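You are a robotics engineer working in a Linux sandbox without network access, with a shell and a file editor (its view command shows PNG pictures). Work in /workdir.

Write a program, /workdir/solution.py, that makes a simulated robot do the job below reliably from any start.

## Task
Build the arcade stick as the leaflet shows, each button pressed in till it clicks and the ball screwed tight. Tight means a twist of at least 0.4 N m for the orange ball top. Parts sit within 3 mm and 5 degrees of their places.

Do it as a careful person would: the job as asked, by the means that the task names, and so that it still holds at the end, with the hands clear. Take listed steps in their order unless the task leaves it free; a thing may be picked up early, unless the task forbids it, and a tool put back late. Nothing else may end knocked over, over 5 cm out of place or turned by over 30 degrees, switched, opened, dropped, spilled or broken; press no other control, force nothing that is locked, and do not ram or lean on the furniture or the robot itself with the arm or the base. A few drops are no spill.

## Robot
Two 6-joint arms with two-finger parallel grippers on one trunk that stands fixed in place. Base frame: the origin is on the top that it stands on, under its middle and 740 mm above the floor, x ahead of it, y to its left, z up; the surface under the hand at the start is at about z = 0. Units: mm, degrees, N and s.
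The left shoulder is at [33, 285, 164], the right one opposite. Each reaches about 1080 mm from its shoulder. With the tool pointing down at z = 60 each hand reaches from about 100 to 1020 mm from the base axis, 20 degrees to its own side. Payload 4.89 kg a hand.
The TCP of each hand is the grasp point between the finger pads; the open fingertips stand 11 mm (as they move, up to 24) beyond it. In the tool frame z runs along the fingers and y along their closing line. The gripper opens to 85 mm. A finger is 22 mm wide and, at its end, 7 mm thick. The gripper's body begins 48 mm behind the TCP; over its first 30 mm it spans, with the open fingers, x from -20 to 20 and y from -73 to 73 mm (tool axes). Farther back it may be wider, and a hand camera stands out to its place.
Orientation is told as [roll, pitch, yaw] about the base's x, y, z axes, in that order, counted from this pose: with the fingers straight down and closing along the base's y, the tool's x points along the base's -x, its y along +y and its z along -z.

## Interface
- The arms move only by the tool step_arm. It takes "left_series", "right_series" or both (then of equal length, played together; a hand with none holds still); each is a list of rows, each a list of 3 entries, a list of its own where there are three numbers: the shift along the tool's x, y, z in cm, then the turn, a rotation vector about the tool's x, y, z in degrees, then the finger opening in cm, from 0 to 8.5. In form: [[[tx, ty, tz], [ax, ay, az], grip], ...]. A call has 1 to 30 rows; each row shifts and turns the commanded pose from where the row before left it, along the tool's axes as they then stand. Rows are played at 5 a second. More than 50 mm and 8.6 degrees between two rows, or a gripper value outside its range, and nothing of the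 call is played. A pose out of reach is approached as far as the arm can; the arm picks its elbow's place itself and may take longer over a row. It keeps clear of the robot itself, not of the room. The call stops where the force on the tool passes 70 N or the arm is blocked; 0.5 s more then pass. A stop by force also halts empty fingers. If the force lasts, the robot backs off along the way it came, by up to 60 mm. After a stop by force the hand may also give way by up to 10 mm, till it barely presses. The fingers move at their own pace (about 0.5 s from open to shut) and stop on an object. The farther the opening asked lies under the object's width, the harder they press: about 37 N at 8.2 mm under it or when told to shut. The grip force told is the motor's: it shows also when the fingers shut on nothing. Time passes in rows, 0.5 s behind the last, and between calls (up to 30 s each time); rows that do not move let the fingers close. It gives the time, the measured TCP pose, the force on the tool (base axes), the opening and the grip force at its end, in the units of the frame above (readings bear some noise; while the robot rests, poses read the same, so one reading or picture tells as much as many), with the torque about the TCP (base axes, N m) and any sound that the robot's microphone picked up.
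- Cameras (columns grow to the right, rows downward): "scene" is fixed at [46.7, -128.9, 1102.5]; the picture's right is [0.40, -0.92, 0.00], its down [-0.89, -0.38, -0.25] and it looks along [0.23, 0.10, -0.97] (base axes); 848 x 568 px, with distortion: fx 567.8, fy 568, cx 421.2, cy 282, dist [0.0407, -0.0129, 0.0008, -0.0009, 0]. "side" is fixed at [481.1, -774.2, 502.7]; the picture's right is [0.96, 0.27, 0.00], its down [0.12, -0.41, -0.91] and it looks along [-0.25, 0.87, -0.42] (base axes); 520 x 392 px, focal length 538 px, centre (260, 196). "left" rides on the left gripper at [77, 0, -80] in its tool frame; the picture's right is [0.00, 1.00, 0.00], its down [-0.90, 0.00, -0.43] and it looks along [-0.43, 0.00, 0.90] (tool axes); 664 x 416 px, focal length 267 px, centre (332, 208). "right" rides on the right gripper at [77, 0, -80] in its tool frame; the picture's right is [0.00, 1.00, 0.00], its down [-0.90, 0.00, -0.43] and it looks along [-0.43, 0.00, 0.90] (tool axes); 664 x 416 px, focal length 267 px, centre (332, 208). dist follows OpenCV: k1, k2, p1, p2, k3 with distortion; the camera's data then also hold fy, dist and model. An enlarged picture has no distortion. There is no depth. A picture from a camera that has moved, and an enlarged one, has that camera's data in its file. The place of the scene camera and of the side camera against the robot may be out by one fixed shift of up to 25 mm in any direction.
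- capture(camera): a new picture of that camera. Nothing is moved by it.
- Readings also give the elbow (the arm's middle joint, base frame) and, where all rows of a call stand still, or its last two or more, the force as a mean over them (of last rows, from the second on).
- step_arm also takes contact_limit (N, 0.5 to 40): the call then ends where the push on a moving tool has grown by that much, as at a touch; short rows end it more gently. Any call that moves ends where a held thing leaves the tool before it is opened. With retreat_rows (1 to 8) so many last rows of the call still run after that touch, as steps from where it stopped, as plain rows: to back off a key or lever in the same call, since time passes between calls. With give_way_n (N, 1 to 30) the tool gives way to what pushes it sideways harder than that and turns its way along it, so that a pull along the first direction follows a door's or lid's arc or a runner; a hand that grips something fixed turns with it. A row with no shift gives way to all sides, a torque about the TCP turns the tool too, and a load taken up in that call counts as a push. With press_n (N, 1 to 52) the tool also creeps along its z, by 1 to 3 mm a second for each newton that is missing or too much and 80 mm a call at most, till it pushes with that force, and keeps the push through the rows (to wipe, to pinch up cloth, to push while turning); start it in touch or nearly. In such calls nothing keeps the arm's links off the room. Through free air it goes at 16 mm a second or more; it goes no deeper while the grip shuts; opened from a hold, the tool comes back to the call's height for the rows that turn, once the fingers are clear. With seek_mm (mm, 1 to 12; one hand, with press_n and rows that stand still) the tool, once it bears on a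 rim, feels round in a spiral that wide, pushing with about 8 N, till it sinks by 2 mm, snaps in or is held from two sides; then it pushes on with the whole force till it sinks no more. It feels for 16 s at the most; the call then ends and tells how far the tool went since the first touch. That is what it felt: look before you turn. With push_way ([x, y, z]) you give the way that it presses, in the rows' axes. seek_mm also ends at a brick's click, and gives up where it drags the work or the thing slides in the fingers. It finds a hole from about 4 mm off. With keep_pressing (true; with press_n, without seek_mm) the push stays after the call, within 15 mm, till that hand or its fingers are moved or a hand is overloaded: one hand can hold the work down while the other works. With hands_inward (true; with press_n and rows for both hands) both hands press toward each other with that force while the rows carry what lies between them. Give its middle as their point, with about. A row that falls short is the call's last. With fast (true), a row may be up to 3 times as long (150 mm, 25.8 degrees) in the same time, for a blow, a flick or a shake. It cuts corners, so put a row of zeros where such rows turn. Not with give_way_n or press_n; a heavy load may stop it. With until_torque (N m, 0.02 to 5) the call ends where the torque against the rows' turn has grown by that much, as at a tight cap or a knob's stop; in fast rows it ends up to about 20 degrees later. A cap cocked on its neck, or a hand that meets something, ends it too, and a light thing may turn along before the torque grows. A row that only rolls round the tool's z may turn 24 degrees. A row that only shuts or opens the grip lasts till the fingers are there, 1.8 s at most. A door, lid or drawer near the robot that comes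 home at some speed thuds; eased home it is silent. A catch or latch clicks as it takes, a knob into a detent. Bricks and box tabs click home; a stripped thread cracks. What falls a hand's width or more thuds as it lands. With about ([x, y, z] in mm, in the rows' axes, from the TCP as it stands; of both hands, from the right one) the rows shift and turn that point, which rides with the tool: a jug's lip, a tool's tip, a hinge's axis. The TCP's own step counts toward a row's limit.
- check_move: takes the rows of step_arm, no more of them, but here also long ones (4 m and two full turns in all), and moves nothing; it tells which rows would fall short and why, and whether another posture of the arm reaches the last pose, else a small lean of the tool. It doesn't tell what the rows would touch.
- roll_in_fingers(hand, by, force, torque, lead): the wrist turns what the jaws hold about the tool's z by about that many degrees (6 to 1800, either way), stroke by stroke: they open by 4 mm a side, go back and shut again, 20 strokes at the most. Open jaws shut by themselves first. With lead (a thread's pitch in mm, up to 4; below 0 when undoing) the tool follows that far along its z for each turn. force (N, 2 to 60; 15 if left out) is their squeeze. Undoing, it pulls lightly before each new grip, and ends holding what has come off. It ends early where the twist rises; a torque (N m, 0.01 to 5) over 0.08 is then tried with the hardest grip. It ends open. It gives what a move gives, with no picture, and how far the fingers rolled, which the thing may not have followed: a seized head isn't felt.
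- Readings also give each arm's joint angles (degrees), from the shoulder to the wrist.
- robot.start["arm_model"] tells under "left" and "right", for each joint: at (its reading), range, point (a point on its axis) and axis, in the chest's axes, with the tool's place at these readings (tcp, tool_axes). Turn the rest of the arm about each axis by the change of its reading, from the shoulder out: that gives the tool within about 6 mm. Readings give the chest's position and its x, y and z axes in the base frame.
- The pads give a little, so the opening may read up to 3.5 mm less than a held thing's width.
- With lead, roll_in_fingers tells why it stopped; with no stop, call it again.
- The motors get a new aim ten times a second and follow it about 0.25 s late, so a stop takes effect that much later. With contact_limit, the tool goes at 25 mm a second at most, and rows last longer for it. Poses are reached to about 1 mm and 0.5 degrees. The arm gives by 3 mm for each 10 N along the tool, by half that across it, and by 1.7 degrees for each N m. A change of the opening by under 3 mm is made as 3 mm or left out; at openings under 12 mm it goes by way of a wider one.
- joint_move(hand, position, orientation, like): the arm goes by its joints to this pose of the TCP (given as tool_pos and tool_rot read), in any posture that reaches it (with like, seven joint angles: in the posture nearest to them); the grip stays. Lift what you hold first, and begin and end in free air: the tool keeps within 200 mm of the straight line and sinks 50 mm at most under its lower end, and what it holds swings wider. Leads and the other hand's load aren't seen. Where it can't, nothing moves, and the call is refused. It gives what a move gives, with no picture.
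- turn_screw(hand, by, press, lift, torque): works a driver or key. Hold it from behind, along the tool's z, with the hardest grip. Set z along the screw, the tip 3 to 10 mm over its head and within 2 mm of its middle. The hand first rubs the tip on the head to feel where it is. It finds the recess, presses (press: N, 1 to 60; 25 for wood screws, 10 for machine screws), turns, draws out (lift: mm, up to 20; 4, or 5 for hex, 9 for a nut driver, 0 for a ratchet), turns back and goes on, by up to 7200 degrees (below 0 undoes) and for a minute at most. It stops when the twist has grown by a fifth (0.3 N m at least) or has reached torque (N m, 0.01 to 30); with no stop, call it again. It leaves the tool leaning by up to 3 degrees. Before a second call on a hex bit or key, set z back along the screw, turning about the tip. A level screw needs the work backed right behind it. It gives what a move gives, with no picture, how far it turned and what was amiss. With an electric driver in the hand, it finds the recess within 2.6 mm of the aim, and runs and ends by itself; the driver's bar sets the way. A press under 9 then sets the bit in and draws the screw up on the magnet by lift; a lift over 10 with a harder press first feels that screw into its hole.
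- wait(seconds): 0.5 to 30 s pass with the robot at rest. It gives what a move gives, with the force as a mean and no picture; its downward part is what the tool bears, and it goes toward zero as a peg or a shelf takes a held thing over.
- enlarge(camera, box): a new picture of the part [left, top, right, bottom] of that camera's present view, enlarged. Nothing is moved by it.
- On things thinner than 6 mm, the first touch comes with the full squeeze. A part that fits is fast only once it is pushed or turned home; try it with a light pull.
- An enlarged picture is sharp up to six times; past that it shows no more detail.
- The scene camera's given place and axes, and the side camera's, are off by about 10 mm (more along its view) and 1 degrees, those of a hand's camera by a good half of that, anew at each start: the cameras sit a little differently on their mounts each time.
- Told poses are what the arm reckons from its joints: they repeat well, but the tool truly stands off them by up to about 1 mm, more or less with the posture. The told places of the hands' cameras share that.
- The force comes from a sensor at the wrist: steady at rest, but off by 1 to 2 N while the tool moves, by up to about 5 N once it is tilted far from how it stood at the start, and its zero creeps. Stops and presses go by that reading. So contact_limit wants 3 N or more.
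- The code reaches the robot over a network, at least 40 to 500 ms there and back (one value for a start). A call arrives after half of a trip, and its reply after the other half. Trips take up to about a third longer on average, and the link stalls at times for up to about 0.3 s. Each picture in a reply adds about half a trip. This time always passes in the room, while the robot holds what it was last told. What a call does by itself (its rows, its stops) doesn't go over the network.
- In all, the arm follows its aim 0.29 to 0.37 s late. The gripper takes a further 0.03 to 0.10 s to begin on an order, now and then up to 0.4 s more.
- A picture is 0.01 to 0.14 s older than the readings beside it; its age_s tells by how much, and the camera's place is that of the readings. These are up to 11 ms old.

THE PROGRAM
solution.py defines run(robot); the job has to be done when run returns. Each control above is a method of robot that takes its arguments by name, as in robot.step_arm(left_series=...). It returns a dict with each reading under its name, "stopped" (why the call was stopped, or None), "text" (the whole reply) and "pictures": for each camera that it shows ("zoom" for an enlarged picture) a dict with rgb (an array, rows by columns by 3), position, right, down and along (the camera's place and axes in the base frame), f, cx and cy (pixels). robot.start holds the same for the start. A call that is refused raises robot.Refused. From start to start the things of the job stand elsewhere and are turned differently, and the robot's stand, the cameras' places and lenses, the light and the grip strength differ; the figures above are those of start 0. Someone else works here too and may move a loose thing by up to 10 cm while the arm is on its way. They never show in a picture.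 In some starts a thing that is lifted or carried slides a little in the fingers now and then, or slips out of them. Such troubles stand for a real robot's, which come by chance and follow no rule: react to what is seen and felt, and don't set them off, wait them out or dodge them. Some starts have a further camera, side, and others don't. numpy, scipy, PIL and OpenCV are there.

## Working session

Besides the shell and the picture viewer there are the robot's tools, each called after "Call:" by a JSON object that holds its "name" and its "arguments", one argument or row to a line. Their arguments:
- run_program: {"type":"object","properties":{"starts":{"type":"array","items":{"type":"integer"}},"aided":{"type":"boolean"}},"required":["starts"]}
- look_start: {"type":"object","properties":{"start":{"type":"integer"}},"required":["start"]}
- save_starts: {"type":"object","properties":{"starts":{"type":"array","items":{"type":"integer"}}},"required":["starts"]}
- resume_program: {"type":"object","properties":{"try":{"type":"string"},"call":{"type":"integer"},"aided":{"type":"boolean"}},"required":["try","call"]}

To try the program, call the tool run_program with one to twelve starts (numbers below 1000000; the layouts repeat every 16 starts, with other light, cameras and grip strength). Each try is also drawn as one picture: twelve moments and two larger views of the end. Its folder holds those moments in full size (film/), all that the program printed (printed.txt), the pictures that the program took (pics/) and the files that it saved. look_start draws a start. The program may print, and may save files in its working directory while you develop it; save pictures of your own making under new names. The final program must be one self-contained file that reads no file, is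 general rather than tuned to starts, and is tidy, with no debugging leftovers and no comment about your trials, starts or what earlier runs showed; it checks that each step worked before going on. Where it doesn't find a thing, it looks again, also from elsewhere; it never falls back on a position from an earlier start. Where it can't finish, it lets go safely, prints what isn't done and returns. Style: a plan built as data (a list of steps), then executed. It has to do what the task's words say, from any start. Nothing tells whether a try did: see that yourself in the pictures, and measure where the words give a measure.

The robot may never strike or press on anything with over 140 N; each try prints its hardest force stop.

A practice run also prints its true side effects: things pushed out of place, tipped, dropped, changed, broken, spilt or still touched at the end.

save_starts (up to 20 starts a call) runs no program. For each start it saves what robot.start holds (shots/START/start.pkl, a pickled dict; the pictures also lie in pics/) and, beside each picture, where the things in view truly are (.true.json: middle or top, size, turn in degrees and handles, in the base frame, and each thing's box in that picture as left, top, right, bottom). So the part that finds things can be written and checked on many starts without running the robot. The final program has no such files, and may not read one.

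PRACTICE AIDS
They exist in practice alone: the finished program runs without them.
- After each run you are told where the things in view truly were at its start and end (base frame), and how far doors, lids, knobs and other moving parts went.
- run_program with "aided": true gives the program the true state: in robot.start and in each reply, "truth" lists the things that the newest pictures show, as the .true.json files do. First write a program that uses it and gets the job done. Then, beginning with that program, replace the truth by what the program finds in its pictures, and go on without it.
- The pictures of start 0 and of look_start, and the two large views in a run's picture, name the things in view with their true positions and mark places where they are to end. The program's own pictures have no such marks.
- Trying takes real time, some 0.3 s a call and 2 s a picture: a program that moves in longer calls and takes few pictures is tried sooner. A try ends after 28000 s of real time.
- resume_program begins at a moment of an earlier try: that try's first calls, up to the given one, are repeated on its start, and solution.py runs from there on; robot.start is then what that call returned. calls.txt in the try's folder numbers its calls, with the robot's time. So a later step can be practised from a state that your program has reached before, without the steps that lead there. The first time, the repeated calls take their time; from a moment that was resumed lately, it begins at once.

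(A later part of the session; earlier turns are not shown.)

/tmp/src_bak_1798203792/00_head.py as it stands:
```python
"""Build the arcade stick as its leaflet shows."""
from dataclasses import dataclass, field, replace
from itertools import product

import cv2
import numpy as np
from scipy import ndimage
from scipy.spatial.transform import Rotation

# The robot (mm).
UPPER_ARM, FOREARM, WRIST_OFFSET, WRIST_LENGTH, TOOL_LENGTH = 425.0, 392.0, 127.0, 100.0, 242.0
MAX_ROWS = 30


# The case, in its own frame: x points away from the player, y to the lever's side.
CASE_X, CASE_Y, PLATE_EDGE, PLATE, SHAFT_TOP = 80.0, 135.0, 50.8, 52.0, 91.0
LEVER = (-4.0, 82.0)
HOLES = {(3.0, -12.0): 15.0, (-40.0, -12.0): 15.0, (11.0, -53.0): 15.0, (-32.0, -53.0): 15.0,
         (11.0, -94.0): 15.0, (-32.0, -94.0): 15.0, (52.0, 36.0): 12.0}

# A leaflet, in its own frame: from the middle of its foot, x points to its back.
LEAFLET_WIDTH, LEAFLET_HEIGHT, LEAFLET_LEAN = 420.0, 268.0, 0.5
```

```bash
cd /workdir; cat src/00_head.py src/10_geometry.py src/20_view.py src/25_case.py
```

```text
"""Build the arcade stick as its leaflet shows."""
from collections import deque
from dataclasses import dataclass, field, replace
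from itertools import cycle, islice, product

import cv2
import numpy as np
from scipy import ndimage
from scipy.spatial.transform import Rotation

# The robot (mm).
UPPER_ARM, FOREARM, WRIST_OFFSET, WRIST_LENGTH, TOOL_LENGTH = 425.0, 392.0, 127.0, 100.0, 242.0
FINGER_WIDTH, WIDE_OPEN, PAD_GIVE = 22.0, 85.0, 0.4
MAX_ROWS = 30
CRUISE, OVER_ALL = 135.0, 335.0  # heights at which the fingers clear the case, and the leaflets too

# The case, in its own frame: x points away from the player, y to the lever's side.
CASE_X, CASE_Y, PLATE_EDGE, PLATE, SHAFT_TOP = 80.0, 135.0, 50.8, 52.0, 91.0
LEVER, LEVER_HOLE, THREAD_LEAD = (-4.0, 82.0), 11.0, 1.0
HOLES = {(3.0, -12.0): 15.0, (-40.0, -12.0): 15.0, (11.0, -53.0): 15.0, (-32.0, -53.0): 15.0,
         (11.0, -94.0): 15.0, (-32.0, -94.0): 15.0, (52.0, 36.0): 12.0}

# A leaflet, in its own frame: from the middle of its foot, x points to its back.
LEAFLET_WIDTH, LEAFLET_HEIGHT, LEAFLET_LEAN = 420.0, 268.0, 0.5


# ---------------------------------------------------------------- geometry
# A pose is [x, y, z, yaw, pitch, roll] of a tool, in mm and degrees.

UP = np.array([0.0, 0.0, 1.0])
FINGERS_DOWN = np.diag([-1.0, 1.0, -1.0])


class Trouble(Exception):
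    """A step went wrong in a way that another attempt may mend."""


def unit(v):
    v = np.asarray(v, float)
    return v / np.maximum(np.linalg.norm(v, axis=-1, keepdims=True), 1e-9)


def wrap(angle):
    return (angle + 180.0) % 360.0 - 180.0


def heading(yaw):
    return np.array([np.cos(np.radians(yaw)), np.sin(np.radians(yaw)), 0.0])


SPOKES = np.array([heading(angle)[:2] for angle in range(0, 360, 6)])


def angle_between(a, b):
    return float(np.degrees(np.arccos(np.clip(unit(a) @ unit(b), -1, 1))))


def turned(rotvec):
    return Rotation.from_rotvec(rotvec, degrees=True).as_matrix()


def axes_of(pose):
    """The tool's axes as the columns of a matrix, for one pose or many."""
    angles = np.asarray(pose, float)[..., 3:]
    return Rotation.from_euler("ZYX", angles, degrees=True).as_matrix() @ FINGERS_DOWN


def pose_with(point, in_tool, yaw, pitch=0.0):
    """The pose that brings a point of the tool frame to a point of the room."""
    pose = np.array([0.0, 0.0, 0.0, yaw, pitch, 0.0])
    pose[:3] = np.asarray(point, float) - axes_of(pose) @ in_tool
    return pose


def raised(pose, by):
    return pose + [0, 0, by, 0, 0, 0]


def at_height(pose, z):
    return raised(pose, z - pose[2])


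def backed(pose, by):
    """The pose drawn back along its fingers."""
    return pose - [*(by * axes_of(pose)[:, 2]), 0, 0, 0]


def between(a, b, mm, degrees):
    """Poses from a (left out) to b, no more than these steps apart."""
    count = max(np.linalg.norm(b[:3] - a[:3]) / mm, np.abs(b[3:] - a[3:]).sum() / degrees, 1)
    return np.linspace(a, b, int(np.ceil(count)) + 1)[1:]


def along(poses, mm, degrees):
    return np.vstack([between(a, b, mm, degrees) for a, b in zip(poses, poses[1:])])


def circling(pose, depth, drop=0.4, radii=(1.0, 1.6)):
    """Poses that sink from this one in small circles, by drop for each turn."""
    return [raised(pose, -drop * eighth / 8) + [*(radii[eighth // 8 % len(radii)] * heading(45 * eighth)), 0, 0, 0]
            for eighth in range(int(8 * depth / drop))]


def box_distance(points, low, high):
    out = np.maximum(np.asarray(low) - points, points - np.asarray(high))
    return np.linalg.norm(np.maximum(out, 0), axis=-1) + np.minimum(out.max(axis=-1), 0)


def rod_distance(points, a, b, radius):
    a, way = np.asarray(a, float), np.subtract(b, a)
    share = np.clip((points - a) @ way / (way @ way), 0, 1)
    return np.linalg.norm(points - a - share[..., None] * way, axis=-1) - radius


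def ball_gap(a, b):
    """The least gap between two sets of balls (x, y, z, radius), for each pose."""
    apart = np.linalg.norm(a[:, :, None, :3] - b[:, None, :, :3], axis=3)
    return (apart - a[:, :, None, 3] - b[:, None, :, 3]).min(axis=(1, 2))


def crossing(rays):
    """The point nearest to all the rays, each given by two of its points."""
    across = [np.eye(3) - np.outer(unit(b - a), unit(b - a)) for a, b in rays]
    return np.linalg.lstsq(sum(across), sum(m @ a for m, (a, _) in zip(across, rays)), rcond=None)[0]


@dataclass
class Placed:
    """A frame that stands on the table, turned about the vertical."""
    x: float
    y: float
    yaw: float
    z: float = 0.0

    def to_room(self, points):
        return np.asarray(points, float) @ turned(UP * self.yaw).T + [self.x, self.y, self.z]

    def to_own(self, points):
        return (np.asarray(points, float) - [self.x, self.y, self.z]) @ turned(UP * self.yaw)


# ---------------------------------------------------------------- pictures

def axes_in(picture):
    return np.column_stack([picture["right"], picture["down"], picture["along"]])


class Camera:
    """One hand's camera: its lens, its told place on the tool, how it is off that, and how it shows the wood."""

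    def __init__(self, picture, pose):
        self.focal, self.centre = picture["f"], np.array([picture["cx"], picture["cy"]])
        self.size = np.array(picture["rgb"].shape[1::-1])
        self.axes = axes_of(pose).T @ axes_in(picture)
        self.place, self.shift, self.mount = np.zeros(3), np.zeros(3), np.zeros(6)
        self.calibrated, self.wood = False, None
        self.sums = np.diag([0, 0, 0, 0.01, 0.01, 0])[:5]
        self.locate(picture, pose)

    def locate(self, picture, pose):
        """The tool's pose as the picture tells it, which is steadier than the reading.

        The camera's told place is the tool's, plus its place on the tool, plus a small level shift.
        """
        terms = np.column_stack([axes_in(picture) @ self.axes.T, np.eye(3)[:, :2]])
        self.sums += terms.T @ np.column_stack([terms, picture["position"] - pose[:3]])
        values = np.linalg.solve(self.sums[:, :5], self.sums[:, 5])
        self.place, self.shift[:2] = values[:3], values[3:]
        return np.array([*(picture["position"] - terms @ values), *pose[3:]])

    def box(self, point, span):
        """The part of the picture that shows span mm all round a point of the tool frame."""
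        own = ((point - self.place) @ self.axes - self.mount[:3]) @ turned(self.mount[3:])
        half = self.size * np.clip(self.focal * span / own[2] / self.size[1], 1 / 12, 1 / 2)
        middle = np.clip(self.centre + self.focal * own[:2] / own[2], half, self.size - half)
        return [int(edge) for edge in (*(middle - half), *(middle + half))]


class View:
    """One picture of a hand's camera, with the hand's pose at the time."""

    def __init__(self, picture, camera, pose, opening):
        self.camera, self.pose, self.opening = camera, pose, opening
        self.focal, self.centre = picture["f"], np.array([picture["cx"], picture["cy"]]) - 0.5
        self.told_place, self.told_axes = np.array(picture["position"], float), axes_in(picture)
        self.rgb = np.asarray(picture["rgb"], np.float32)
        self.free = self.beside_fingers()
        red, green, blue = cv2.split(np.log(cv2.GaussianBlur(self.rgb, (0, 0), 0.9) + 6))
        self.tones = np.dstack([red - green, blue - green, np.maximum(np.maximum(red, green), blue)])
        if camera.wood is None:
            warm = self.free & (np.abs(self.tones - (0.2, -0.38, 5.0)) < (0.14, 0.19, 0.7)).all(axis=2)
            camera.wood = np.median(self.tones[warm], axis=0) if warm.any() else np.array([0.2, -0.36, 5.0])
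        self.tones -= camera.wood.astype(np.float32)
        wood = self.free & (np.hypot(self.tones[..., 0], self.tones[..., 1]) < 0.1)
        if wood.mean() > 0.03:
            self.tones[..., 2] -= np.median(self.tones[..., 2][wood])

    def stance(self, mount=None):
        """The camera's place, and its axes as columns."""
        mount = self.camera.mount if mount is None else mount
        return self.told_place - self.camera.shift + self.told_axes @ mount[:3], self.told_axes @ turned(mount[3:])

    def project(self, points, mount=None):
        place, axes = self.stance(mount)
        own = (np.asarray(points, float) - place) @ axes
        return self.centre + self.focal * own[..., :2] / np.maximum(own[..., 2:], 1.0)

    def scale(self, points):
        """Pixels to the millimetre at these points."""
        place, axes = self.stance()
        return self.focal / np.maximum((np.asarray(points, float) - place) @ axes[:, 2], 1.0)

    def onto(self, pixels, z):
        """Where the rays through the pixels meet the level z."""
        place, axes = self.stance()
        flat = (np.asarray(pixels, float) - self.centre) / self.focal
        rays = flat @ axes[:, :2].T + axes[:, 2]
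        return place + rays * (z - place[2]) / np.minimum(rays[..., 2:], -0.05)

    def beside_fingers(self):
        """Which pixels the hand's own fingers leave free."""
        free = np.ones(self.rgb.shape[:2], np.uint8)
        tip, pad = tip_reach(self.opening), self.opening / 2
        slack = 1.0 if self.camera.calibrated else 4.0
        pieces = ([(12, pad, pad + 8.5, tip), (12, pad, pad + 9, tip - 50)],
                  [(8, pad + 4, pad + 12, tip - 12), (8, pad + 4, pad + 19, tip - 45)],
                  [(14, pad + 4, pad + 24, tip - 45), (19, pad / 2, pad / 2 + 50, -58)])
        for side, piece in product((1, -1), pieces):
            corners = [(i * (x + slack), side * y, z + slack) for x, inner, outer, z in piece
                       for i in (1, -1) for y in (inner - slack, outer + slack)]
            pixels = self.project(self.pose[:3] + np.array(corners) @ axes_of(self.pose).T)
            cv2.fillConvexPoly(free, cv2.convexHull(np.round(pixels).astype(np.int32)), 0)
        return free > 0

    @staticmethod
    def sample(image, pixels):
        at = np.asarray(pixels, np.float32)
        grid = at.reshape(at.shape[0], -1, 2)
        values = cv2.remap(np.asarray(image, np.float32), grid, None, cv2.INTER_LINEAR)
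        return values.reshape(at.shape[:-1] + image.shape[2:])

    def shows(self, pixels):
        return self.sample(self.free, pixels) > 0.99

    def mask(self, colour):
        """The pixels of a colour."""
        return self.free & COLOURS[colour](*np.moveaxis(self.tones, 2, 0))

    def edges(self, pixels, normals, reach, contrasts):
        """How far along each normal, within reach pixels, the clearest edge lies, and how clear it is.

        Each of the contrasts is a way in which the tones may change across the edge, going outward.
        """
        step = max(0.5, reach / 24)
        offsets = np.arange(-np.ceil(reach / step) - 2, np.ceil(reach / step) + 3) * step
        line = pixels[:, None] + offsets[:, None] * normals[:, None]
        tones = self.sample(self.tones, line) @ np.transpose(contrasts)
        seen = ndimage.minimum_filter1d(self.shows(line), 5, axis=1)[:, 2:-2]
        slope = (tones[:, 4:] + tones[:, 3:-1] - tones[:, 1:-3] - tones[:, :-4]).max(axis=2) / 2 * seen
        best = (slope * np.exp(-0.5 * (offsets[2:-2] / reach) ** 2)).argmax(axis=1)
        across = offsets[best + 2, None] + np.linspace(-3, 3, 13)
        colours = self.sample(self.rgb, pixels[:, None] + across[..., None] * normals[:, None])
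        colours = colours - colours[:, :1]
        gone = (colours * colours[:, -1:]).sum(axis=2) / np.maximum((colours[:, -1:] ** 2).sum(axis=2), 1.0)
        return across[:, -1] + 0.25 - 0.5 * np.clip(gone, 0, 1).sum(axis=1), slope[np.arange(len(best)), best]


# Colours as tests on redness, blueness and brightness, all as logarithms against the table's wood.
COLOURS = {
    "wood": lambda red, blue, bright: (np.abs(red - 0.015) < 0.075) & (np.abs(blue + 0.02) < 0.13) & (bright > -1.2),
    "plate": lambda red, blue, bright: (red < -0.16) & (blue > 0.2) & (blue < 0.68) & (np.abs(bright + 1) < 0.75),
    "red": lambda red, blue, bright: (red > 0.38) & (blue > -0.13),
    "orange": lambda red, blue, bright: (red > 0.3) & (blue < -0.15),
    "yellow": lambda red, blue, bright: (red < 0.25) & (blue < -0.28),
    "blue": lambda red, blue, bright: (red < -0.33) & (blue > 0.64),
    "white": lambda red, blue, bright: (np.abs(red + 0.15) < 0.08) & (np.abs(blue - 0.25) < 0.11) & (bright > -0.75),
    "black": lambda red, blue, bright: bright < -0.9,
}
# How those three change from a part of a colour to what lies around it.
CONTRASTS = {"red": ((-1, 0, 0),), "orange": ((-1, 0.3, 0), (0, 0, 0.5)), "yellow": ((0, 1, 0),),
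             "blue": ((0.7, -0.7, 0),), "white": ((1.2, -1.2, 0), (-0.7, 0.7, -0.5)),
             "black": ((0.3, -0.3, 0.6), (-1.5, 1.0, 0.6))}


def fit_edges(views, contour, place, start, loose, contrasts, reaches, near=0.45, play=0.0):
    """Fit a model to the edges in the views.

    contour(values, view) gives the model's points that show as an edge, with their normals in the picture;
    place(values, view, points) gives their pixels and the pixels to the millimetre. The values are held to
    their start within about loose. Gives the values, and the share of the contour that lies near an edge, once
    each view has been shifted by up to play (both in mm).
    """
    values = start = np.asarray(start, float)
    for reach in reaches:
        marks = []
        for view in views:
            points, normals = contour(values, view)
            if len(points) < 8:
                continue
            pixels, scale = place(values, view, points)
            seen = view.shows(pixels)
            if seen.sum() >= 8:
                offsets, clear = view.edges(pixels[seen], normals[seen], max(reach * scale, 2.5), contrasts)
                marks.append((view, points[seen], normals[seen], pixels[seen] + offsets[:, None] * normals[seen],
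                              max(scale, 2.0), clear > 0.03))
        if not marks:
            return start, 0.0

        def apart(trial):
            return np.concatenate([((place(trial, view, points)[0] - edge) * normals).sum(axis=1) / scale
                                   for view, points, normals, edge, scale, _ in marks])

        clear = np.concatenate([mark[-1] for mark in marks])
        for _ in range(3):
            now = apart(values)
            slopes = np.column_stack([apart(values + nudge) - now for nudge in 0.02 * np.eye(len(start))]) / 0.02
            trust = clear / (1 + (now / (0.25 * reach)) ** 2) / (0.5 * reach) ** 2
            values = values - np.linalg.solve(slopes.T @ (trust[:, None] * slopes) + np.diag(np.power(loose, -2.0)),
                                              slopes.T @ (trust * now) + (values - start) / np.square(loose))
    misses = np.split(apart(values), np.cumsum([len(mark[1]) for mark in marks])[:-1])
    for miss, (_, _, normals, *_) in zip(misses, marks):
        miss -= normals @ np.clip(np.linalg.pinv(normals) @ np.clip(miss, -1, 1), -play, play)
    return values, float(np.mean(clear & (np.abs(np.concatenate(misses)) < near)))


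# ---------------------------------------------------------------- the case and the leaflets

CELL = 3.0
GRID = np.stack(np.meshgrid(np.arange(-90, 750, CELL), np.arange(-720, 720, CELL), indexing="ij"), axis=-1)
CASE_CONTRASTS = ((0.7, -0.7, 0.4), (0.0, 0.0, -0.3))


def from_above(views, colour, z):
    """For each cell of the grid at level z: the share of the views that show the colour there, and their count."""
    points = np.dstack([GRID, np.full(GRID.shape[:2], z)])
    hits, count = np.zeros((2, *GRID.shape[:2]))
    for view in views:
        pixels = view.project(points)
        seen = view.shows(pixels) & (np.linalg.norm(points - view.stance()[0], axis=2) < 1.7 * view.stance()[0][2])
        hits += seen * view.sample(view.mask(colour), pixels)
        count += seen
    return hits / np.maximum(count, 1), count


def matches(layers, pattern, radius, yaws):
    """How well a pattern fits the layers at each cell, at its best yaw, and that yaw."""
    span = np.arange(-(radius // CELL), radius // CELL + 1) * CELL
    cells = np.stack(np.meshgrid(span, span, [0.0], indexing="ij"), axis=-1)[:, :, 0]
    best, best_yaw = np.full(GRID.shape[:2], -np.inf), np.zeros(GRID.shape[:2])
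    for yaw in yaws:
        x, y, _ = np.moveaxis(Placed(0, 0, yaw).to_own(cells), -1, 0)
        score = sum(cv2.filter2D(np.float32(layer), -1, np.float32(weights), borderType=cv2.BORDER_CONSTANT)
                    for layer, weights in zip(layers, pattern(x, y)))
        best_yaw[score > best] = yaw
        best = np.maximum(best, score)
    return best, best_yaw


def share(mask):
    return mask / mask.sum()


def spot_case(views):
    """Roughly where the case stands: a dark oblong with its holes, or None."""
    def pattern(x, y):
        out = np.maximum(np.abs(x) - CASE_X, np.abs(y) - CASE_Y)
        holes = sum(share(np.hypot(x - u, y - v) < radius - 2) - share(np.hypot(x + u, y + v) < radius - 2)
                    for (u, v), radius in HOLES.items())
        return [0.5 * share(out < 0) + 0.5 * share((out < 0) & (out > -15)) - share((out > 0) & (out < 15))
                - 0.05 * holes]

    score, yaw = matches([from_above(views, "plate", PLATE)[0]], pattern, 180, range(-180, 180, 3))
    best = np.unravel_index(score.argmax(), score.shape)
    return Placed(*GRID[best], yaw[best]) if score[best] > 0.5 else None


def spot_table_ends(views):
    """How far the table's wood runs ahead and to the left; walls may stand there."""
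    wood = ndimage.binary_opening(from_above(views, "wood", 0.0)[0] > 0.5, np.ones((7, 7)))
    patches, _ = ndimage.label(wood)
    table = patches == np.bincount(patches[wood], minlength=1).argmax()
    return GRID[table].max(axis=0)


def spot_leaflets(views, far_wall):
    """Where leaflets stand: by the long straight foot where paper meets the table."""
    def pattern(x, y):
        side = np.abs(y) - LEAFLET_WIDTH / 2
        front, back = share((side < 0) & (x < 0) & (x > -12)), share((side < 0) & (x > 0) & (x < 12))
        ends = share((side > 0) & (side < 30) & (np.abs(x) < 9))
        return [0.5 * front - back + 0.15 * ends, 0.5 * back - front - 0.15 * ends]

    layers = [from_above(views, colour, 0.0)[0] for colour in ("wood", "white")]
    score, yaw = matches(layers, pattern, 250, np.arange(-30, 31, 1.5))
    score[GRID[..., 0] > far_wall - 40] = 0
    leaflets = []
    while score.max() > 0.3:
        best = np.unravel_index(score.argmax(), score.shape)
        leaflets.append(Placed(*GRID[best], yaw[best]))
        score[np.abs(GRID[..., 1] - GRID[best][1]) < 0.9 * LEAFLET_WIDTH] = 0
    return leaflets


def case_edges(case, view):
    """Points on the plate's outline, with their normals in the picture; a thin strip of wall would blur an edge."""
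    eye, half = case.to_own(view.stance()[0]), (CASE_X, CASE_Y)
    points, ways = [np.zeros((0, 3))], [np.zeros((0, 3))]
    for axis, sign in product((0, 1), (1, -1)):
        if not -3 < sign * eye[axis] - half[axis] < 25:
            way = np.cross(UP, sign * np.eye(3)[axis])
            run = np.arange(4 - half[1 - axis], half[1 - axis] - 3, 3)[:, None]
            points.append(sign * half[axis] * np.eye(3)[axis] + PLATE_EDGE * UP + run * way)
            ways.append(np.tile(way, (len(run), 1)))
    points, ways = np.vstack(points), np.vstack(ways)
    run = unit(view.project(case.to_room(points + ways)) - view.project(case.to_room(points)))
    return points, run[:, ::-1] * (-1, 1)


def fit_case(views, case, reaches, camera=None):
    """The case's exact place and how well it fits; with a camera, that camera's mount is fitted along."""
    def place(values, view, points):
        points = Placed(*values[:3]).to_room(points)
        return view.project(points, values[3:] if camera else None), float(np.median(view.scale(points)))

    def contour(values, view):
        return case_edges(Placed(*values[:3]), view)

    start, loose = [case.x, case.y, case.yaw], [10, 10, 5]
    if camera:
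        start, loose = [*start, *camera.mount], [*loose, 5, 5, 10, 0.7, 0.7, 0.7]
    values, fit = fit_edges(views, contour, place, start, loose, CASE_CONTRASTS, reaches, 0.45 if camera else 0.9)
    if camera and fit > 0.65:
        camera.mount, camera.calibrated = values[3:], True
    return Placed(*values[:3]), fit


def fit_hole(view, middle, radius):
    """How far a hole in the plate is off this middle, by the near half of its rim, and how well that fits."""
    rim = np.column_stack([SPOKES, np.zeros(len(SPOKES))])
    rim = rim[rim @ unit((view.stance()[0] - middle) * (1, 1, 0)) > 0.1]

    def place(values, _, points):
        return view.project(middle + [*values, 0] + radius * points), float(view.scale(middle))

    def contour(values, _):
        run = unit(place(values, view, rim + 0.01 * np.cross(UP, rim))[0] - place(values, view, rim)[0])
        return rim, run[:, ::-1] * (-1, 1)

    return fit_edges([view], contour, place, (0, 0), (3, 3), ((0, 0, 0.5),), (3, 1.5, 1, 1))
```

```bash
cd /workdir; cat src/30_parts.py src/40_arm.py
```

```text
# ---------------------------------------------------------------- the parts

@dataclass(frozen=True)
class Kind:
    """A kind of part: a round thing made of convex pieces, each a run of (radius, height over its middle).

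    It is gripped at the height hold, with the fingertips depth beyond that, asking squeeze under its width.
    It can still be set in when it sits askew in the fingers by that many degrees. A rim that is not quite round
    is uneven.
    """
    name: str
    colour: str
    pieces: tuple
    hold: float = 8.0
    depth: float = 11.0
    squeeze: float = 8.0
    askew: float = 8.0
    uneven: bool = False
    either_way_up: bool = False

    @property
    def head(self):
        """What shows of it once its body is down a hole."""
        return replace(self, pieces=self.pieces[1:] or self.pieces)

    @property
    def rings(self):
        return np.vstack(self.pieces)

    @property
    def width(self):
        return 2 * self.rings[:, 0].max()

    @property
    def area(self):
        """About how large its outline is, seen at a slant."""
        return 0.7 * self.width * (self.width + 0.45 * np.ptp(self.rings[:, 1]))

    def extent(self, axis, way):
        """How far the part reaches from its middle along a direction."""
        lean = np.clip(axis @ way, -1, 1)
        return float((self.rings @ (np.sqrt(1 - lean ** 2), lean)).max())


def button(name, colour, radius):
    body = ((radius - 2.6, -14.8), (radius - 1.7, -13.6), (radius - 1.7, 7))
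    flange = ((radius, 7), (radius, 9.3), (radius - 3, 10.5))
    cap = ((radius - 4.5, 10), (radius - 4.5, 13.3), (radius - 6, 14.3), (radius / 3, 15))
    return Kind(name, colour, (body, flange, cap))


BALL_RADIUS, BALL_FLAT = 17.5, 15.5
RED, YELLOW, BLUE = (button(colour + " button", colour, 16.5) for colour in ("red", "yellow", "blue"))
WHITE = button("white button", "white", 13.5)
SLEEVE = Kind("sleeve", "black", (((6, -15), (6, 15)),), either_way_up=True)
WASHER = Kind("washer", "white", (((19, -1), (19, 1)),), hold=0.0, squeeze=6.0, askew=90.0, uneven=True,
              either_way_up=True)
BALL = Kind("ball top", "orange", (tuple((BALL_RADIUS * np.cos(angle), BALL_RADIUS * np.sin(angle)) for angle in
                                         np.linspace(-np.arcsin(BALL_FLAT / BALL_RADIUS), np.pi / 2, 20)),),
            hold=0.0, depth=9.5)
SHAFT = Kind("shaft", "black", (((LEVER_HOLE, 0),), ((4, 0), (4, SHAFT_TOP - PLATE))))


@dataclass
class Part:
    """A part as it was seen: its middle, the way its top points, and how well that fits the pictures."""
    kind: Kind
    middle: np.ndarray
    axis: np.ndarray = field(default_factory=UP.copy)
    fit: float = 0.0

    @property
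    def axes(self):
        side = unit(np.cross(self.axis, np.eye(3)[np.abs(self.axis).argmin()]))
        return np.column_stack([side, np.cross(self.axis, side), self.axis])

    @property
    def bottom(self):
        return self.middle[2] - self.kind.extent(self.axis, -UP)

    @property
    def tilt(self):
        return angle_between(self.axis, UP)

    @property
    def upright_pitch(self):
        """For a part in the tool's frame: the hand's pitch that stands it upright."""
        return float(np.degrees(np.arctan2(self.axis[0], -self.axis[2])))

    def to_tool(self, pose):
        return replace(self, middle=(self.middle - pose[:3]) @ axes_of(pose), axis=self.axis @ axes_of(pose))

    def to_room(self, pose):
        return replace(self, middle=pose[:3] + axes_of(pose) @ self.middle, axis=axes_of(pose) @ self.axis)

    def hulls(self, view, axes=None):
        """For each piece, the corners of its outline in a view: in the part's own frame, and in pixels."""
        for piece in self.kind.pieces:
            own = np.vstack([np.column_stack([radius * SPOKES, np.full(len(SPOKES), z)]) for radius, z in piece])
            pixels = np.float32(view.project(self.middle + own @ (self.axes if axes is None else axes).T))
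            corners = cv2.convexHull(pixels, returnPoints=False)[:, 0]
            yield own[corners], pixels[corners]

    def outline(self, view, axes):
        """Points all round the part's outline in a view, in its own frame, and their normals in the picture."""
        hulls, points, normals = list(self.hulls(view, axes)), [], []
        step = max(0.8 * view.scale(self.middle), 1.0)
        for own, pixels in hulls:
            own, pixels = np.vstack([own, own[:1]]), np.vstack([pixels, pixels[:1]])
            way = np.concatenate([[0], np.cumsum(np.linalg.norm(np.diff(pixels, axis=0), axis=1))])
            stops = np.arange(0, way[-1], step)
            own, pixels = (np.column_stack([np.interp(stops, way, c) for c in a.T]) for a in (own, pixels))
            run = unit(np.roll(pixels, -1, axis=0) - np.roll(pixels, 1, axis=0))
            bare = [sum(cv2.pointPolygonTest(hull, tuple(pixel), True) > -step / 2 for _, hull in hulls) < 2
                    for pixel in pixels]
            points.append(own[bare])
            normals.append(run[bare, ::-1] * (1, -1))
        return np.vstack(points), np.vstack(normals)

    def shadow(self, view):
        """The pixels that the part covers."""
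        covered = np.zeros(view.free.shape, np.uint8)
        for _, pixels in self.hulls(view):
            cv2.fillConvexPoly(covered, np.round(pixels).astype(np.int32), 1)
        return covered > 0

    def fitted(self, views, reaches, shift=(6.0, 6.0, 6.0), lean=0.01, frame=np.eye(3), floor=-np.inf):
        """The part as the views show it above the floor.

        It is free to shift (mm, along the frame's axes) and to lean (degrees) by about so much.
        """
        own_axes = self.axes

        def posed(values):
            return self.middle + frame @ values[:3], own_axes @ turned([*values[3:], 0])

        def contour(values, view):
            middle, axes = posed(values)
            points, normals = replace(self, middle=middle).outline(view, axes)
            above = middle[2] + points @ axes[2] > floor
            return points[above], normals[above]

        def place(values, view, points):
            middle, axes = posed(values)
            return view.project(middle + points @ axes.T), float(view.scale(middle))

        values, fit = fit_edges(views, contour, place, np.zeros(5), [*shift, lean, lean],
                                CONTRASTS[self.kind.colour], reaches, play=0.5 * (len(views) > 1))
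        middle, axes = posed(values)
        return Part(self.kind, middle, axes[:, 2], fit)

    def has_colour(self, views):
        """Whether the views show the part's colour within its outline."""
        inside = [view.mask(self.kind.colour)[self.shadow(view) & view.free] for view in views]
        return np.concatenate([[False], *inside]).mean() > 0.3


def best_of(parts):
    return max(parts, key=lambda part: part.fit)


def recognise(kind, middle, views, ground):
    """The part that the views show about there, whichever way up it is; on the case it may lie in a hole."""
    part = Part(kind, middle).fitted(views, (6, 3, 1.5, 1))
    if part.fit > 0.9 or kind is BALL:
        return part
    sunk = replace(Part(kind.head, middle - 10 * UP).fitted(views, (6, 3, 1.5, 1)), kind=kind)
    part = best_of([part, sunk]) if abs(sunk.middle[2] - PLATE + 4) < 5 else part
    floor = ground - 2 if ground else -np.inf
    axes = [UP, -UP] + [heading(yaw) + rise * UP for yaw in range(0, 360, 30) for rise in (0.0, 1.0, -1.0)]
    others = [Part(kind, middle, unit(axis)).fitted(views, (8, 4, 2, 1), lean=20, floor=floor) for axis in axes]
    other = best_of(other for other in [part, *others] if other is part or other.middle[2] > ground + 0.5)
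    if other.fit < part.fit + 0.05:
        return part
    other = other.fitted(views, (2, 1, 1), lean=10, floor=floor)
    return replace(other, axis=-other.axis) if kind.either_way_up and other.axis[2] < 0 else other


def ball_outline(ball, view):
    """Directions from the ball's middle to its outline in a view, the outline's radius along each, and where it shows.

    The rim mirrors the table, so the outline is the outermost place that differs from what lies behind it.
    """
    sight = view.stance()[0] - ball.middle
    sine = BALL_RADIUS / np.linalg.norm(sight)
    rim = np.column_stack([np.sqrt(1 - sine ** 2) * SPOKES, np.full(len(SPOKES), sine)])
    rim = rim @ replace(ball, axis=unit(sight)).axes.T
    radii = BALL_RADIUS + np.arange(2.0, -3.5, -0.1)
    pixels = view.project(ball.middle + radii[:, None, None] * rim)
    tones = view.sample(cv2.GaussianBlur(view.tones, (0, 0), 1.2), pixels)
    red, _, bright = np.moveaxis(tones - tones[:6].mean(axis=0), 2, 0)
    covered = np.maximum.accumulate(np.clip(np.maximum(red / 0.1, np.abs(bright) / 0.2) - 0.5, 0, 1))
    return rim, radii[-1] + 0.1 * covered.sum(axis=0), view.shows(pixels).all(axis=0) & (red[-1] > 0.15)


def orient_ball(ball, views, ground):
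    """The ball with the axis that best explains its height, the dents in its outline and the bore in its flat side."""
    heights = np.linspace(-1, 1, 4000)
    flats = np.sqrt(1 - heights[:, None] ** 2) * [heading(137.508 * i) for i in range(len(heights))]
    flats = (flats + np.outer(heights, UP))[(heights == -1) | (heights > -BALL_FLAT / BALL_RADIUS)]
    side = unit(np.cross(flats, (0.6, 0.8, 0.01)))
    circle = SPOKES[::6] @ np.stack([side, np.cross(flats, side)], axis=1)
    score = np.clip(20 * (ground + BALL_RADIUS - 0.55 - ball.middle[2]), -10, 25) * (flats[:, 2] == -1)
    for view in views:
        sight = view.stance()[0] - ball.middle
        rim, radii, seen = ball_outline(ball, view)
        if seen.mean() < 0.7:
            continue
        across, deep = flats @ rim.T, np.abs(flats @ unit(sight - BALL_RADIUS * rim).T)
        cut = np.arccos(BALL_FLAT / np.maximum(BALL_RADIUS * np.hypot(across, deep), BALL_FLAT))
        misfit = (radii - BALL_RADIUS * np.cos(np.maximum(cut - np.arctan2(deep, across), 0)))[:, seen]
        drift = np.column_stack([SPOKES, np.ones(len(SPOKES))])[seen]
        for limit in (1.0, 0.4):
            misfit -= np.clip(misfit, -limit, limit) @ drift @ np.linalg.pinv(drift)
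        score -= np.minimum((misfit / 0.4) ** 2, 2).sum(axis=1)

        middles = ball.middle + BALL_FLAT * flats[:, None]
        bore, face = (view.sample(view.tones[..., 2], view.project(middles + radius * circle)) for radius in (1.8, 5))
        facing = np.clip((flats @ unit(sight) - 0.2) / 0.3, 0, 1)
        score += 40 * facing * (np.clip(np.median(face, axis=1) - bore.mean(axis=1), 0, 0.9) - 0.3)
    return replace(ball, axis=-flats[score.argmax()])


def dark_patches(view, free, scale):
    """The pixels of small black things: far darker than the wood around them, or darker and browner than the plate."""
    red, blue, bright = cv2.split(view.tones)
    plain = free & (np.abs(red + 0.05) < 0.3) & (blue > -0.25) & (blue < 0.6)

    def dip(tone):
        unlettered = cv2.morphologyEx(np.where(plain, tone, -9), cv2.MORPH_OPEN, np.ones((int(4 * scale) | 1,) * 2))
        return cv2.morphologyEx(unlettered, cv2.MORPH_CLOSE, np.ones((int(22 * scale) | 1,) * 2)) - tone

    brown = (dip(bright - 3 * red + 2 * blue) > 0.35) & (blue > 0.15)
    return plain & (bright < -0.5) & (dip(bright) > np.where(brown, 0.05, 0.55))


def blobs(view, kind, fixed):
    """Compact patches of a part's colour beside the fixed parts: middle, pixel count, and how bare it is around."""
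    scale = view.scale(view.onto(np.array(view.free.shape[::-1]) / 2, 20.0))
    taken = np.any([part.shadow(view) for part in fixed], axis=0)
    free = view.free & ~ndimage.binary_dilation(taken, iterations=2)
    mask = dark_patches(view, free, scale) if kind.colour == "black" else free & view.mask(kind.colour)
    size = int(2 * scale) | 1
    mask = cv2.morphologyEx(np.uint8(mask), cv2.MORPH_OPEN, np.ones((max(size, 3),) * 2))
    for contour in cv2.findContours(mask, cv2.RETR_EXTERNAL, cv2.CHAIN_APPROX_NONE)[0]:
        moments, radius = cv2.moments(contour), cv2.minEnclosingCircle(contour)[1]
        area = moments["m00"] + len(contour) / 2
        if moments["m00"] > 8 and area > 0.3 * np.pi * radius ** 2:
            middle = np.array([moments["m10"], moments["m01"]]) / moments["m00"]
            ring = middle + (radius + 2 + 4 * scale) * SPOKES
            seen = view.shows(ring)
            red, _, bright = view.sample(view.tones, ring).T
            if seen.mean() > 0.6:
                yield middle, area, float(np.mean(((red > -0.07) & (bright > -1.3))[seen]))


# ---------------------------------------------------------------- the arms

def tip_reach(opening):
    """How far the fingertips stand beyond the TCP."""
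    return np.sqrt(57.15 ** 2 - (opening / 2 - 5.4) ** 2) - 32.9


def tip_height(pose, opening):
    """The height of the fingertips' lowest corner."""
    pitch = np.radians(pose[4])
    return pose[2] - tip_reach(opening) * np.cos(pitch) - FINGER_WIDTH / 2 * abs(np.sin(pitch))


def hand_balls(opening):
    """Balls (x, y, z, radius in the tool frame) that fill out the gripper and its camera."""
    tip, pad = tip_reach(opening), opening / 2
    finger = [(7.5, pad + 3.5, tip - 3.5, 4), (7.5, pad + 3.5, tip - 11, 4.5), (4, pad + 7, tip - 21, 8),
              (4, pad + 8, tip - 33, 9), (11, pad + 8, tip - 46, 9), (6, pad + 24, tip - 51, 9),
              (4, pad / 2 + 42, -48, 12), (4, 58, -72, 14), (0, 22, -68, 21)]
    body = [(0, 0, -100, 40), (0, 0, -128, 41), (0, 0, -160, 43), (0, 0, -195, 46),
            (82, 0, -92, 28), (52, 0, -112, 15)]
    return np.array([(x * i, y * j, z, r) for x, y, z, r in finger for i in (1, -1) for j in (1, -1)] + body)


class Arm:
    """One arm: its readings, its shape in any pose, and its plain moves."""

    def __init__(self, robot, hand):
        self.robot, self.hand = robot, hand
        self.side = 1 if hand == "left" else -1
        model = robot.start["arm_model"][hand]
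        joints = np.array(model["point"]) + robot.start["chest position"]
        self.base = joints[0]
        self.read(robot.start)
        self.asked_opening = min(self.opening, WIDE_OPEN)
        self.held = None
        self.camera = Camera(robot.start["pictures"][hand], self.pose)
        self.park = np.array([self.base[0] + 60, self.base[1] - self.side * 300, 690, -self.side * 10, 0, 0.0])

    def read(self, reply):
        roll, pitch, yaw = reply[self.hand + "_tool_rot"]
        self.pose = self.unwound(np.array([*reply[self.hand + "_tool_pos"], yaw, pitch, roll]))
        self.opening = reply[self.hand + "_opening"]
        self.squeezes = reply[self.hand + "_finger_force"] > 3.0
        return reply

    def plane(self, wrist):
        """The angle of the vertical plane in which the arm folds to bring its wrist there."""
        way = wrist[..., :2] - self.base[:2]
        offset = np.arcsin(np.minimum(WRIST_OFFSET / np.linalg.norm(way, axis=-1), 1))
        return np.arctan2(way[..., 1], way[..., 0]) + self.side * offset

    def unwound(self, pose):
        """The same pose, with its yaw as the last joint can reach it."""
        ahead = np.degrees(self.plane(pose[:3] - TOOL_LENGTH * axes_of(pose)[:, 2]))
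        return np.array([*pose[:3], ahead + wrap(pose[3] - ahead), *pose[4:]])

    def shape(self, poses, opening, held=None):
        """Balls (x, y, z, radius) of hand, wrist, forearm and upper arm, and which poses are in reach."""
        tool = axes_of(poses)
        wrist = poses[:, :3] - TOOL_LENGTH * tool[:, :, 2]
        plane = self.plane(wrist)
        ahead = np.stack([np.cos(plane), np.sin(plane), 0 * plane], axis=1)
        inward = self.side * np.cross(ahead, UP)
        bend = self.side * np.cross(inward, tool[:, :, 2])
        knee = wrist - WRIST_LENGTH * unit(bend)
        span = knee - WRIST_OFFSET * inward - self.base
        out, rise = (span * ahead).sum(axis=1), span[:, 2]
        length = np.hypot(out, rise)
        lean = np.arctan2(out, rise) - np.arccos(
            np.clip((UPPER_ARM ** 2 + length ** 2 - FOREARM ** 2) / (2 * UPPER_ARM * length), -1, 1))
        upper = UPPER_ARM * (np.sin(lean)[:, None] * ahead + np.cos(lean)[:, None] * UP)
        twist = np.degrees(np.arctan2((tool[:, :, 1] * bend).sum(axis=1), -(tool[:, :, 0] * bend).sum(axis=1)))
        in_reach = ((length > 165) & (length < UPPER_ARM + FOREARM - 5) & (np.abs(twist) < 168)
                    & (np.abs(poses[:, 3] - np.degrees(plane)) < 200) & (np.linalg.norm(bend, axis=1) > 0.45)
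                    & (np.linalg.norm(wrist[:, :2] - self.base[:2], axis=1) > WRIST_OFFSET + 25))

        def chain(a, b, radius, count):
            points = np.linspace(a, b, count, axis=1)
            return np.concatenate([points, np.full((*points.shape[:2], 1), radius)], axis=2)

        own = np.vstack([hand_balls(opening), *([(*held.middle, 19.0)] if held else [])])
        hand = np.concatenate([poses[:, None, :3] + own[:, :3] @ tool.transpose(0, 2, 1),
                               np.tile(own[:, 3:], (len(poses), 1, 1))], axis=2)
        base, shoulder = np.tile(self.base, (len(poses), 1)), self.base + 145 * inward
        wrists = [chain(wrist, knee, 62, 2), chain(knee - 60 * inward, knee - 120 * inward, 60, 2)]
        forearm = chain(base + upper, base + span, 50, 9)
        trunk = [chain(base * [1, 1, 0], base, 75, 4), chain(base, shoulder, 68, 3),
                 chain(shoulder, shoulder + upper, 56, 8), chain(shoulder + upper, base + upper, 66, 3)]
        return hand, np.concatenate(wrists, axis=1), forearm, np.concatenate(trunk, axis=1), in_reach

    def rows(self, poses, opening):
        rows, last = [], self.pose
        for pose in poses:
            tool = axes_of(last)
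            turn = Rotation.from_matrix(tool.T @ axes_of(pose)).as_rotvec(degrees=True)
            rows.append([(tool.T @ (pose[:3] - last[:3]) / 10).tolist(), turn.tolist(), opening / 10])
            last = pose
        return rows

    def play(self, rows, **options):
        return self.read(self.robot.step_arm(**{self.hand + "_series": rows}, **options))

    def can_reach(self, poses):
        """The robot's own word on whether it can follow these poses and keep clear of itself."""
        for mm, degrees in ((50, 25), (100, 45), (200, 90)):
            rows = self.rows(along([self.pose, *poses], mm, degrees), self.asked_opening)
            if len(rows) <= MAX_ROWS:
                break
        try:
            return "fall short" not in self.robot.check_move(**{self.hand + "_series": rows})["text"]
        except self.robot.Refused:
            return False

    def move(self, *poses, mm=35, **options):
        """Go through the poses in straight lines; the last reply tells whether something stopped it."""
        rows = self.rows(along([self.pose, *poses], mm, 8), self.asked_opening)
        for first in range(0, len(rows), MAX_ROWS):
            reply = self.play(rows[first:first + MAX_ROWS], **options)
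            if reply["stopped"]:
                break
        return reply

    def hold_still(self, rows=1, **options):
        return self.play([[[0, 0, 0], [0, 0, 0], self.asked_opening / 10]] * rows, **options)

    def grip(self, opening, **options):
        self.asked_opening = float(np.clip(opening, 0, WIDE_OPEN))
        return self.hold_still(**options)

    def roll(self, by, torque):
        """Turn what lies between the fingers down its thread; gives why that stopped early, if it did."""
        reply = self.read(self.robot.roll_in_fingers(hand=self.hand, by=by, force=15, torque=torque, lead=THREAD_LEAD))
        self.asked_opening = min(self.opening, WIDE_OPEN)
        return reply["stopped"]

    def look(self, point=None, span=40.0):
        """A picture of the hand's camera: the whole of it, or enlarged round a point."""
        if point is None:
            picture = self.robot.capture(camera=self.hand)["pictures"][self.hand]
        else:
            box = self.camera.box((point - self.pose[:3]) @ axes_of(self.pose), span)
            picture = self.robot.enlarge(camera=self.hand, box=box)["pictures"]["zoom"]
        self.pose = self.camera.locate(picture, self.pose)
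        return View(picture, self.camera, self.pose, self.opening)
```

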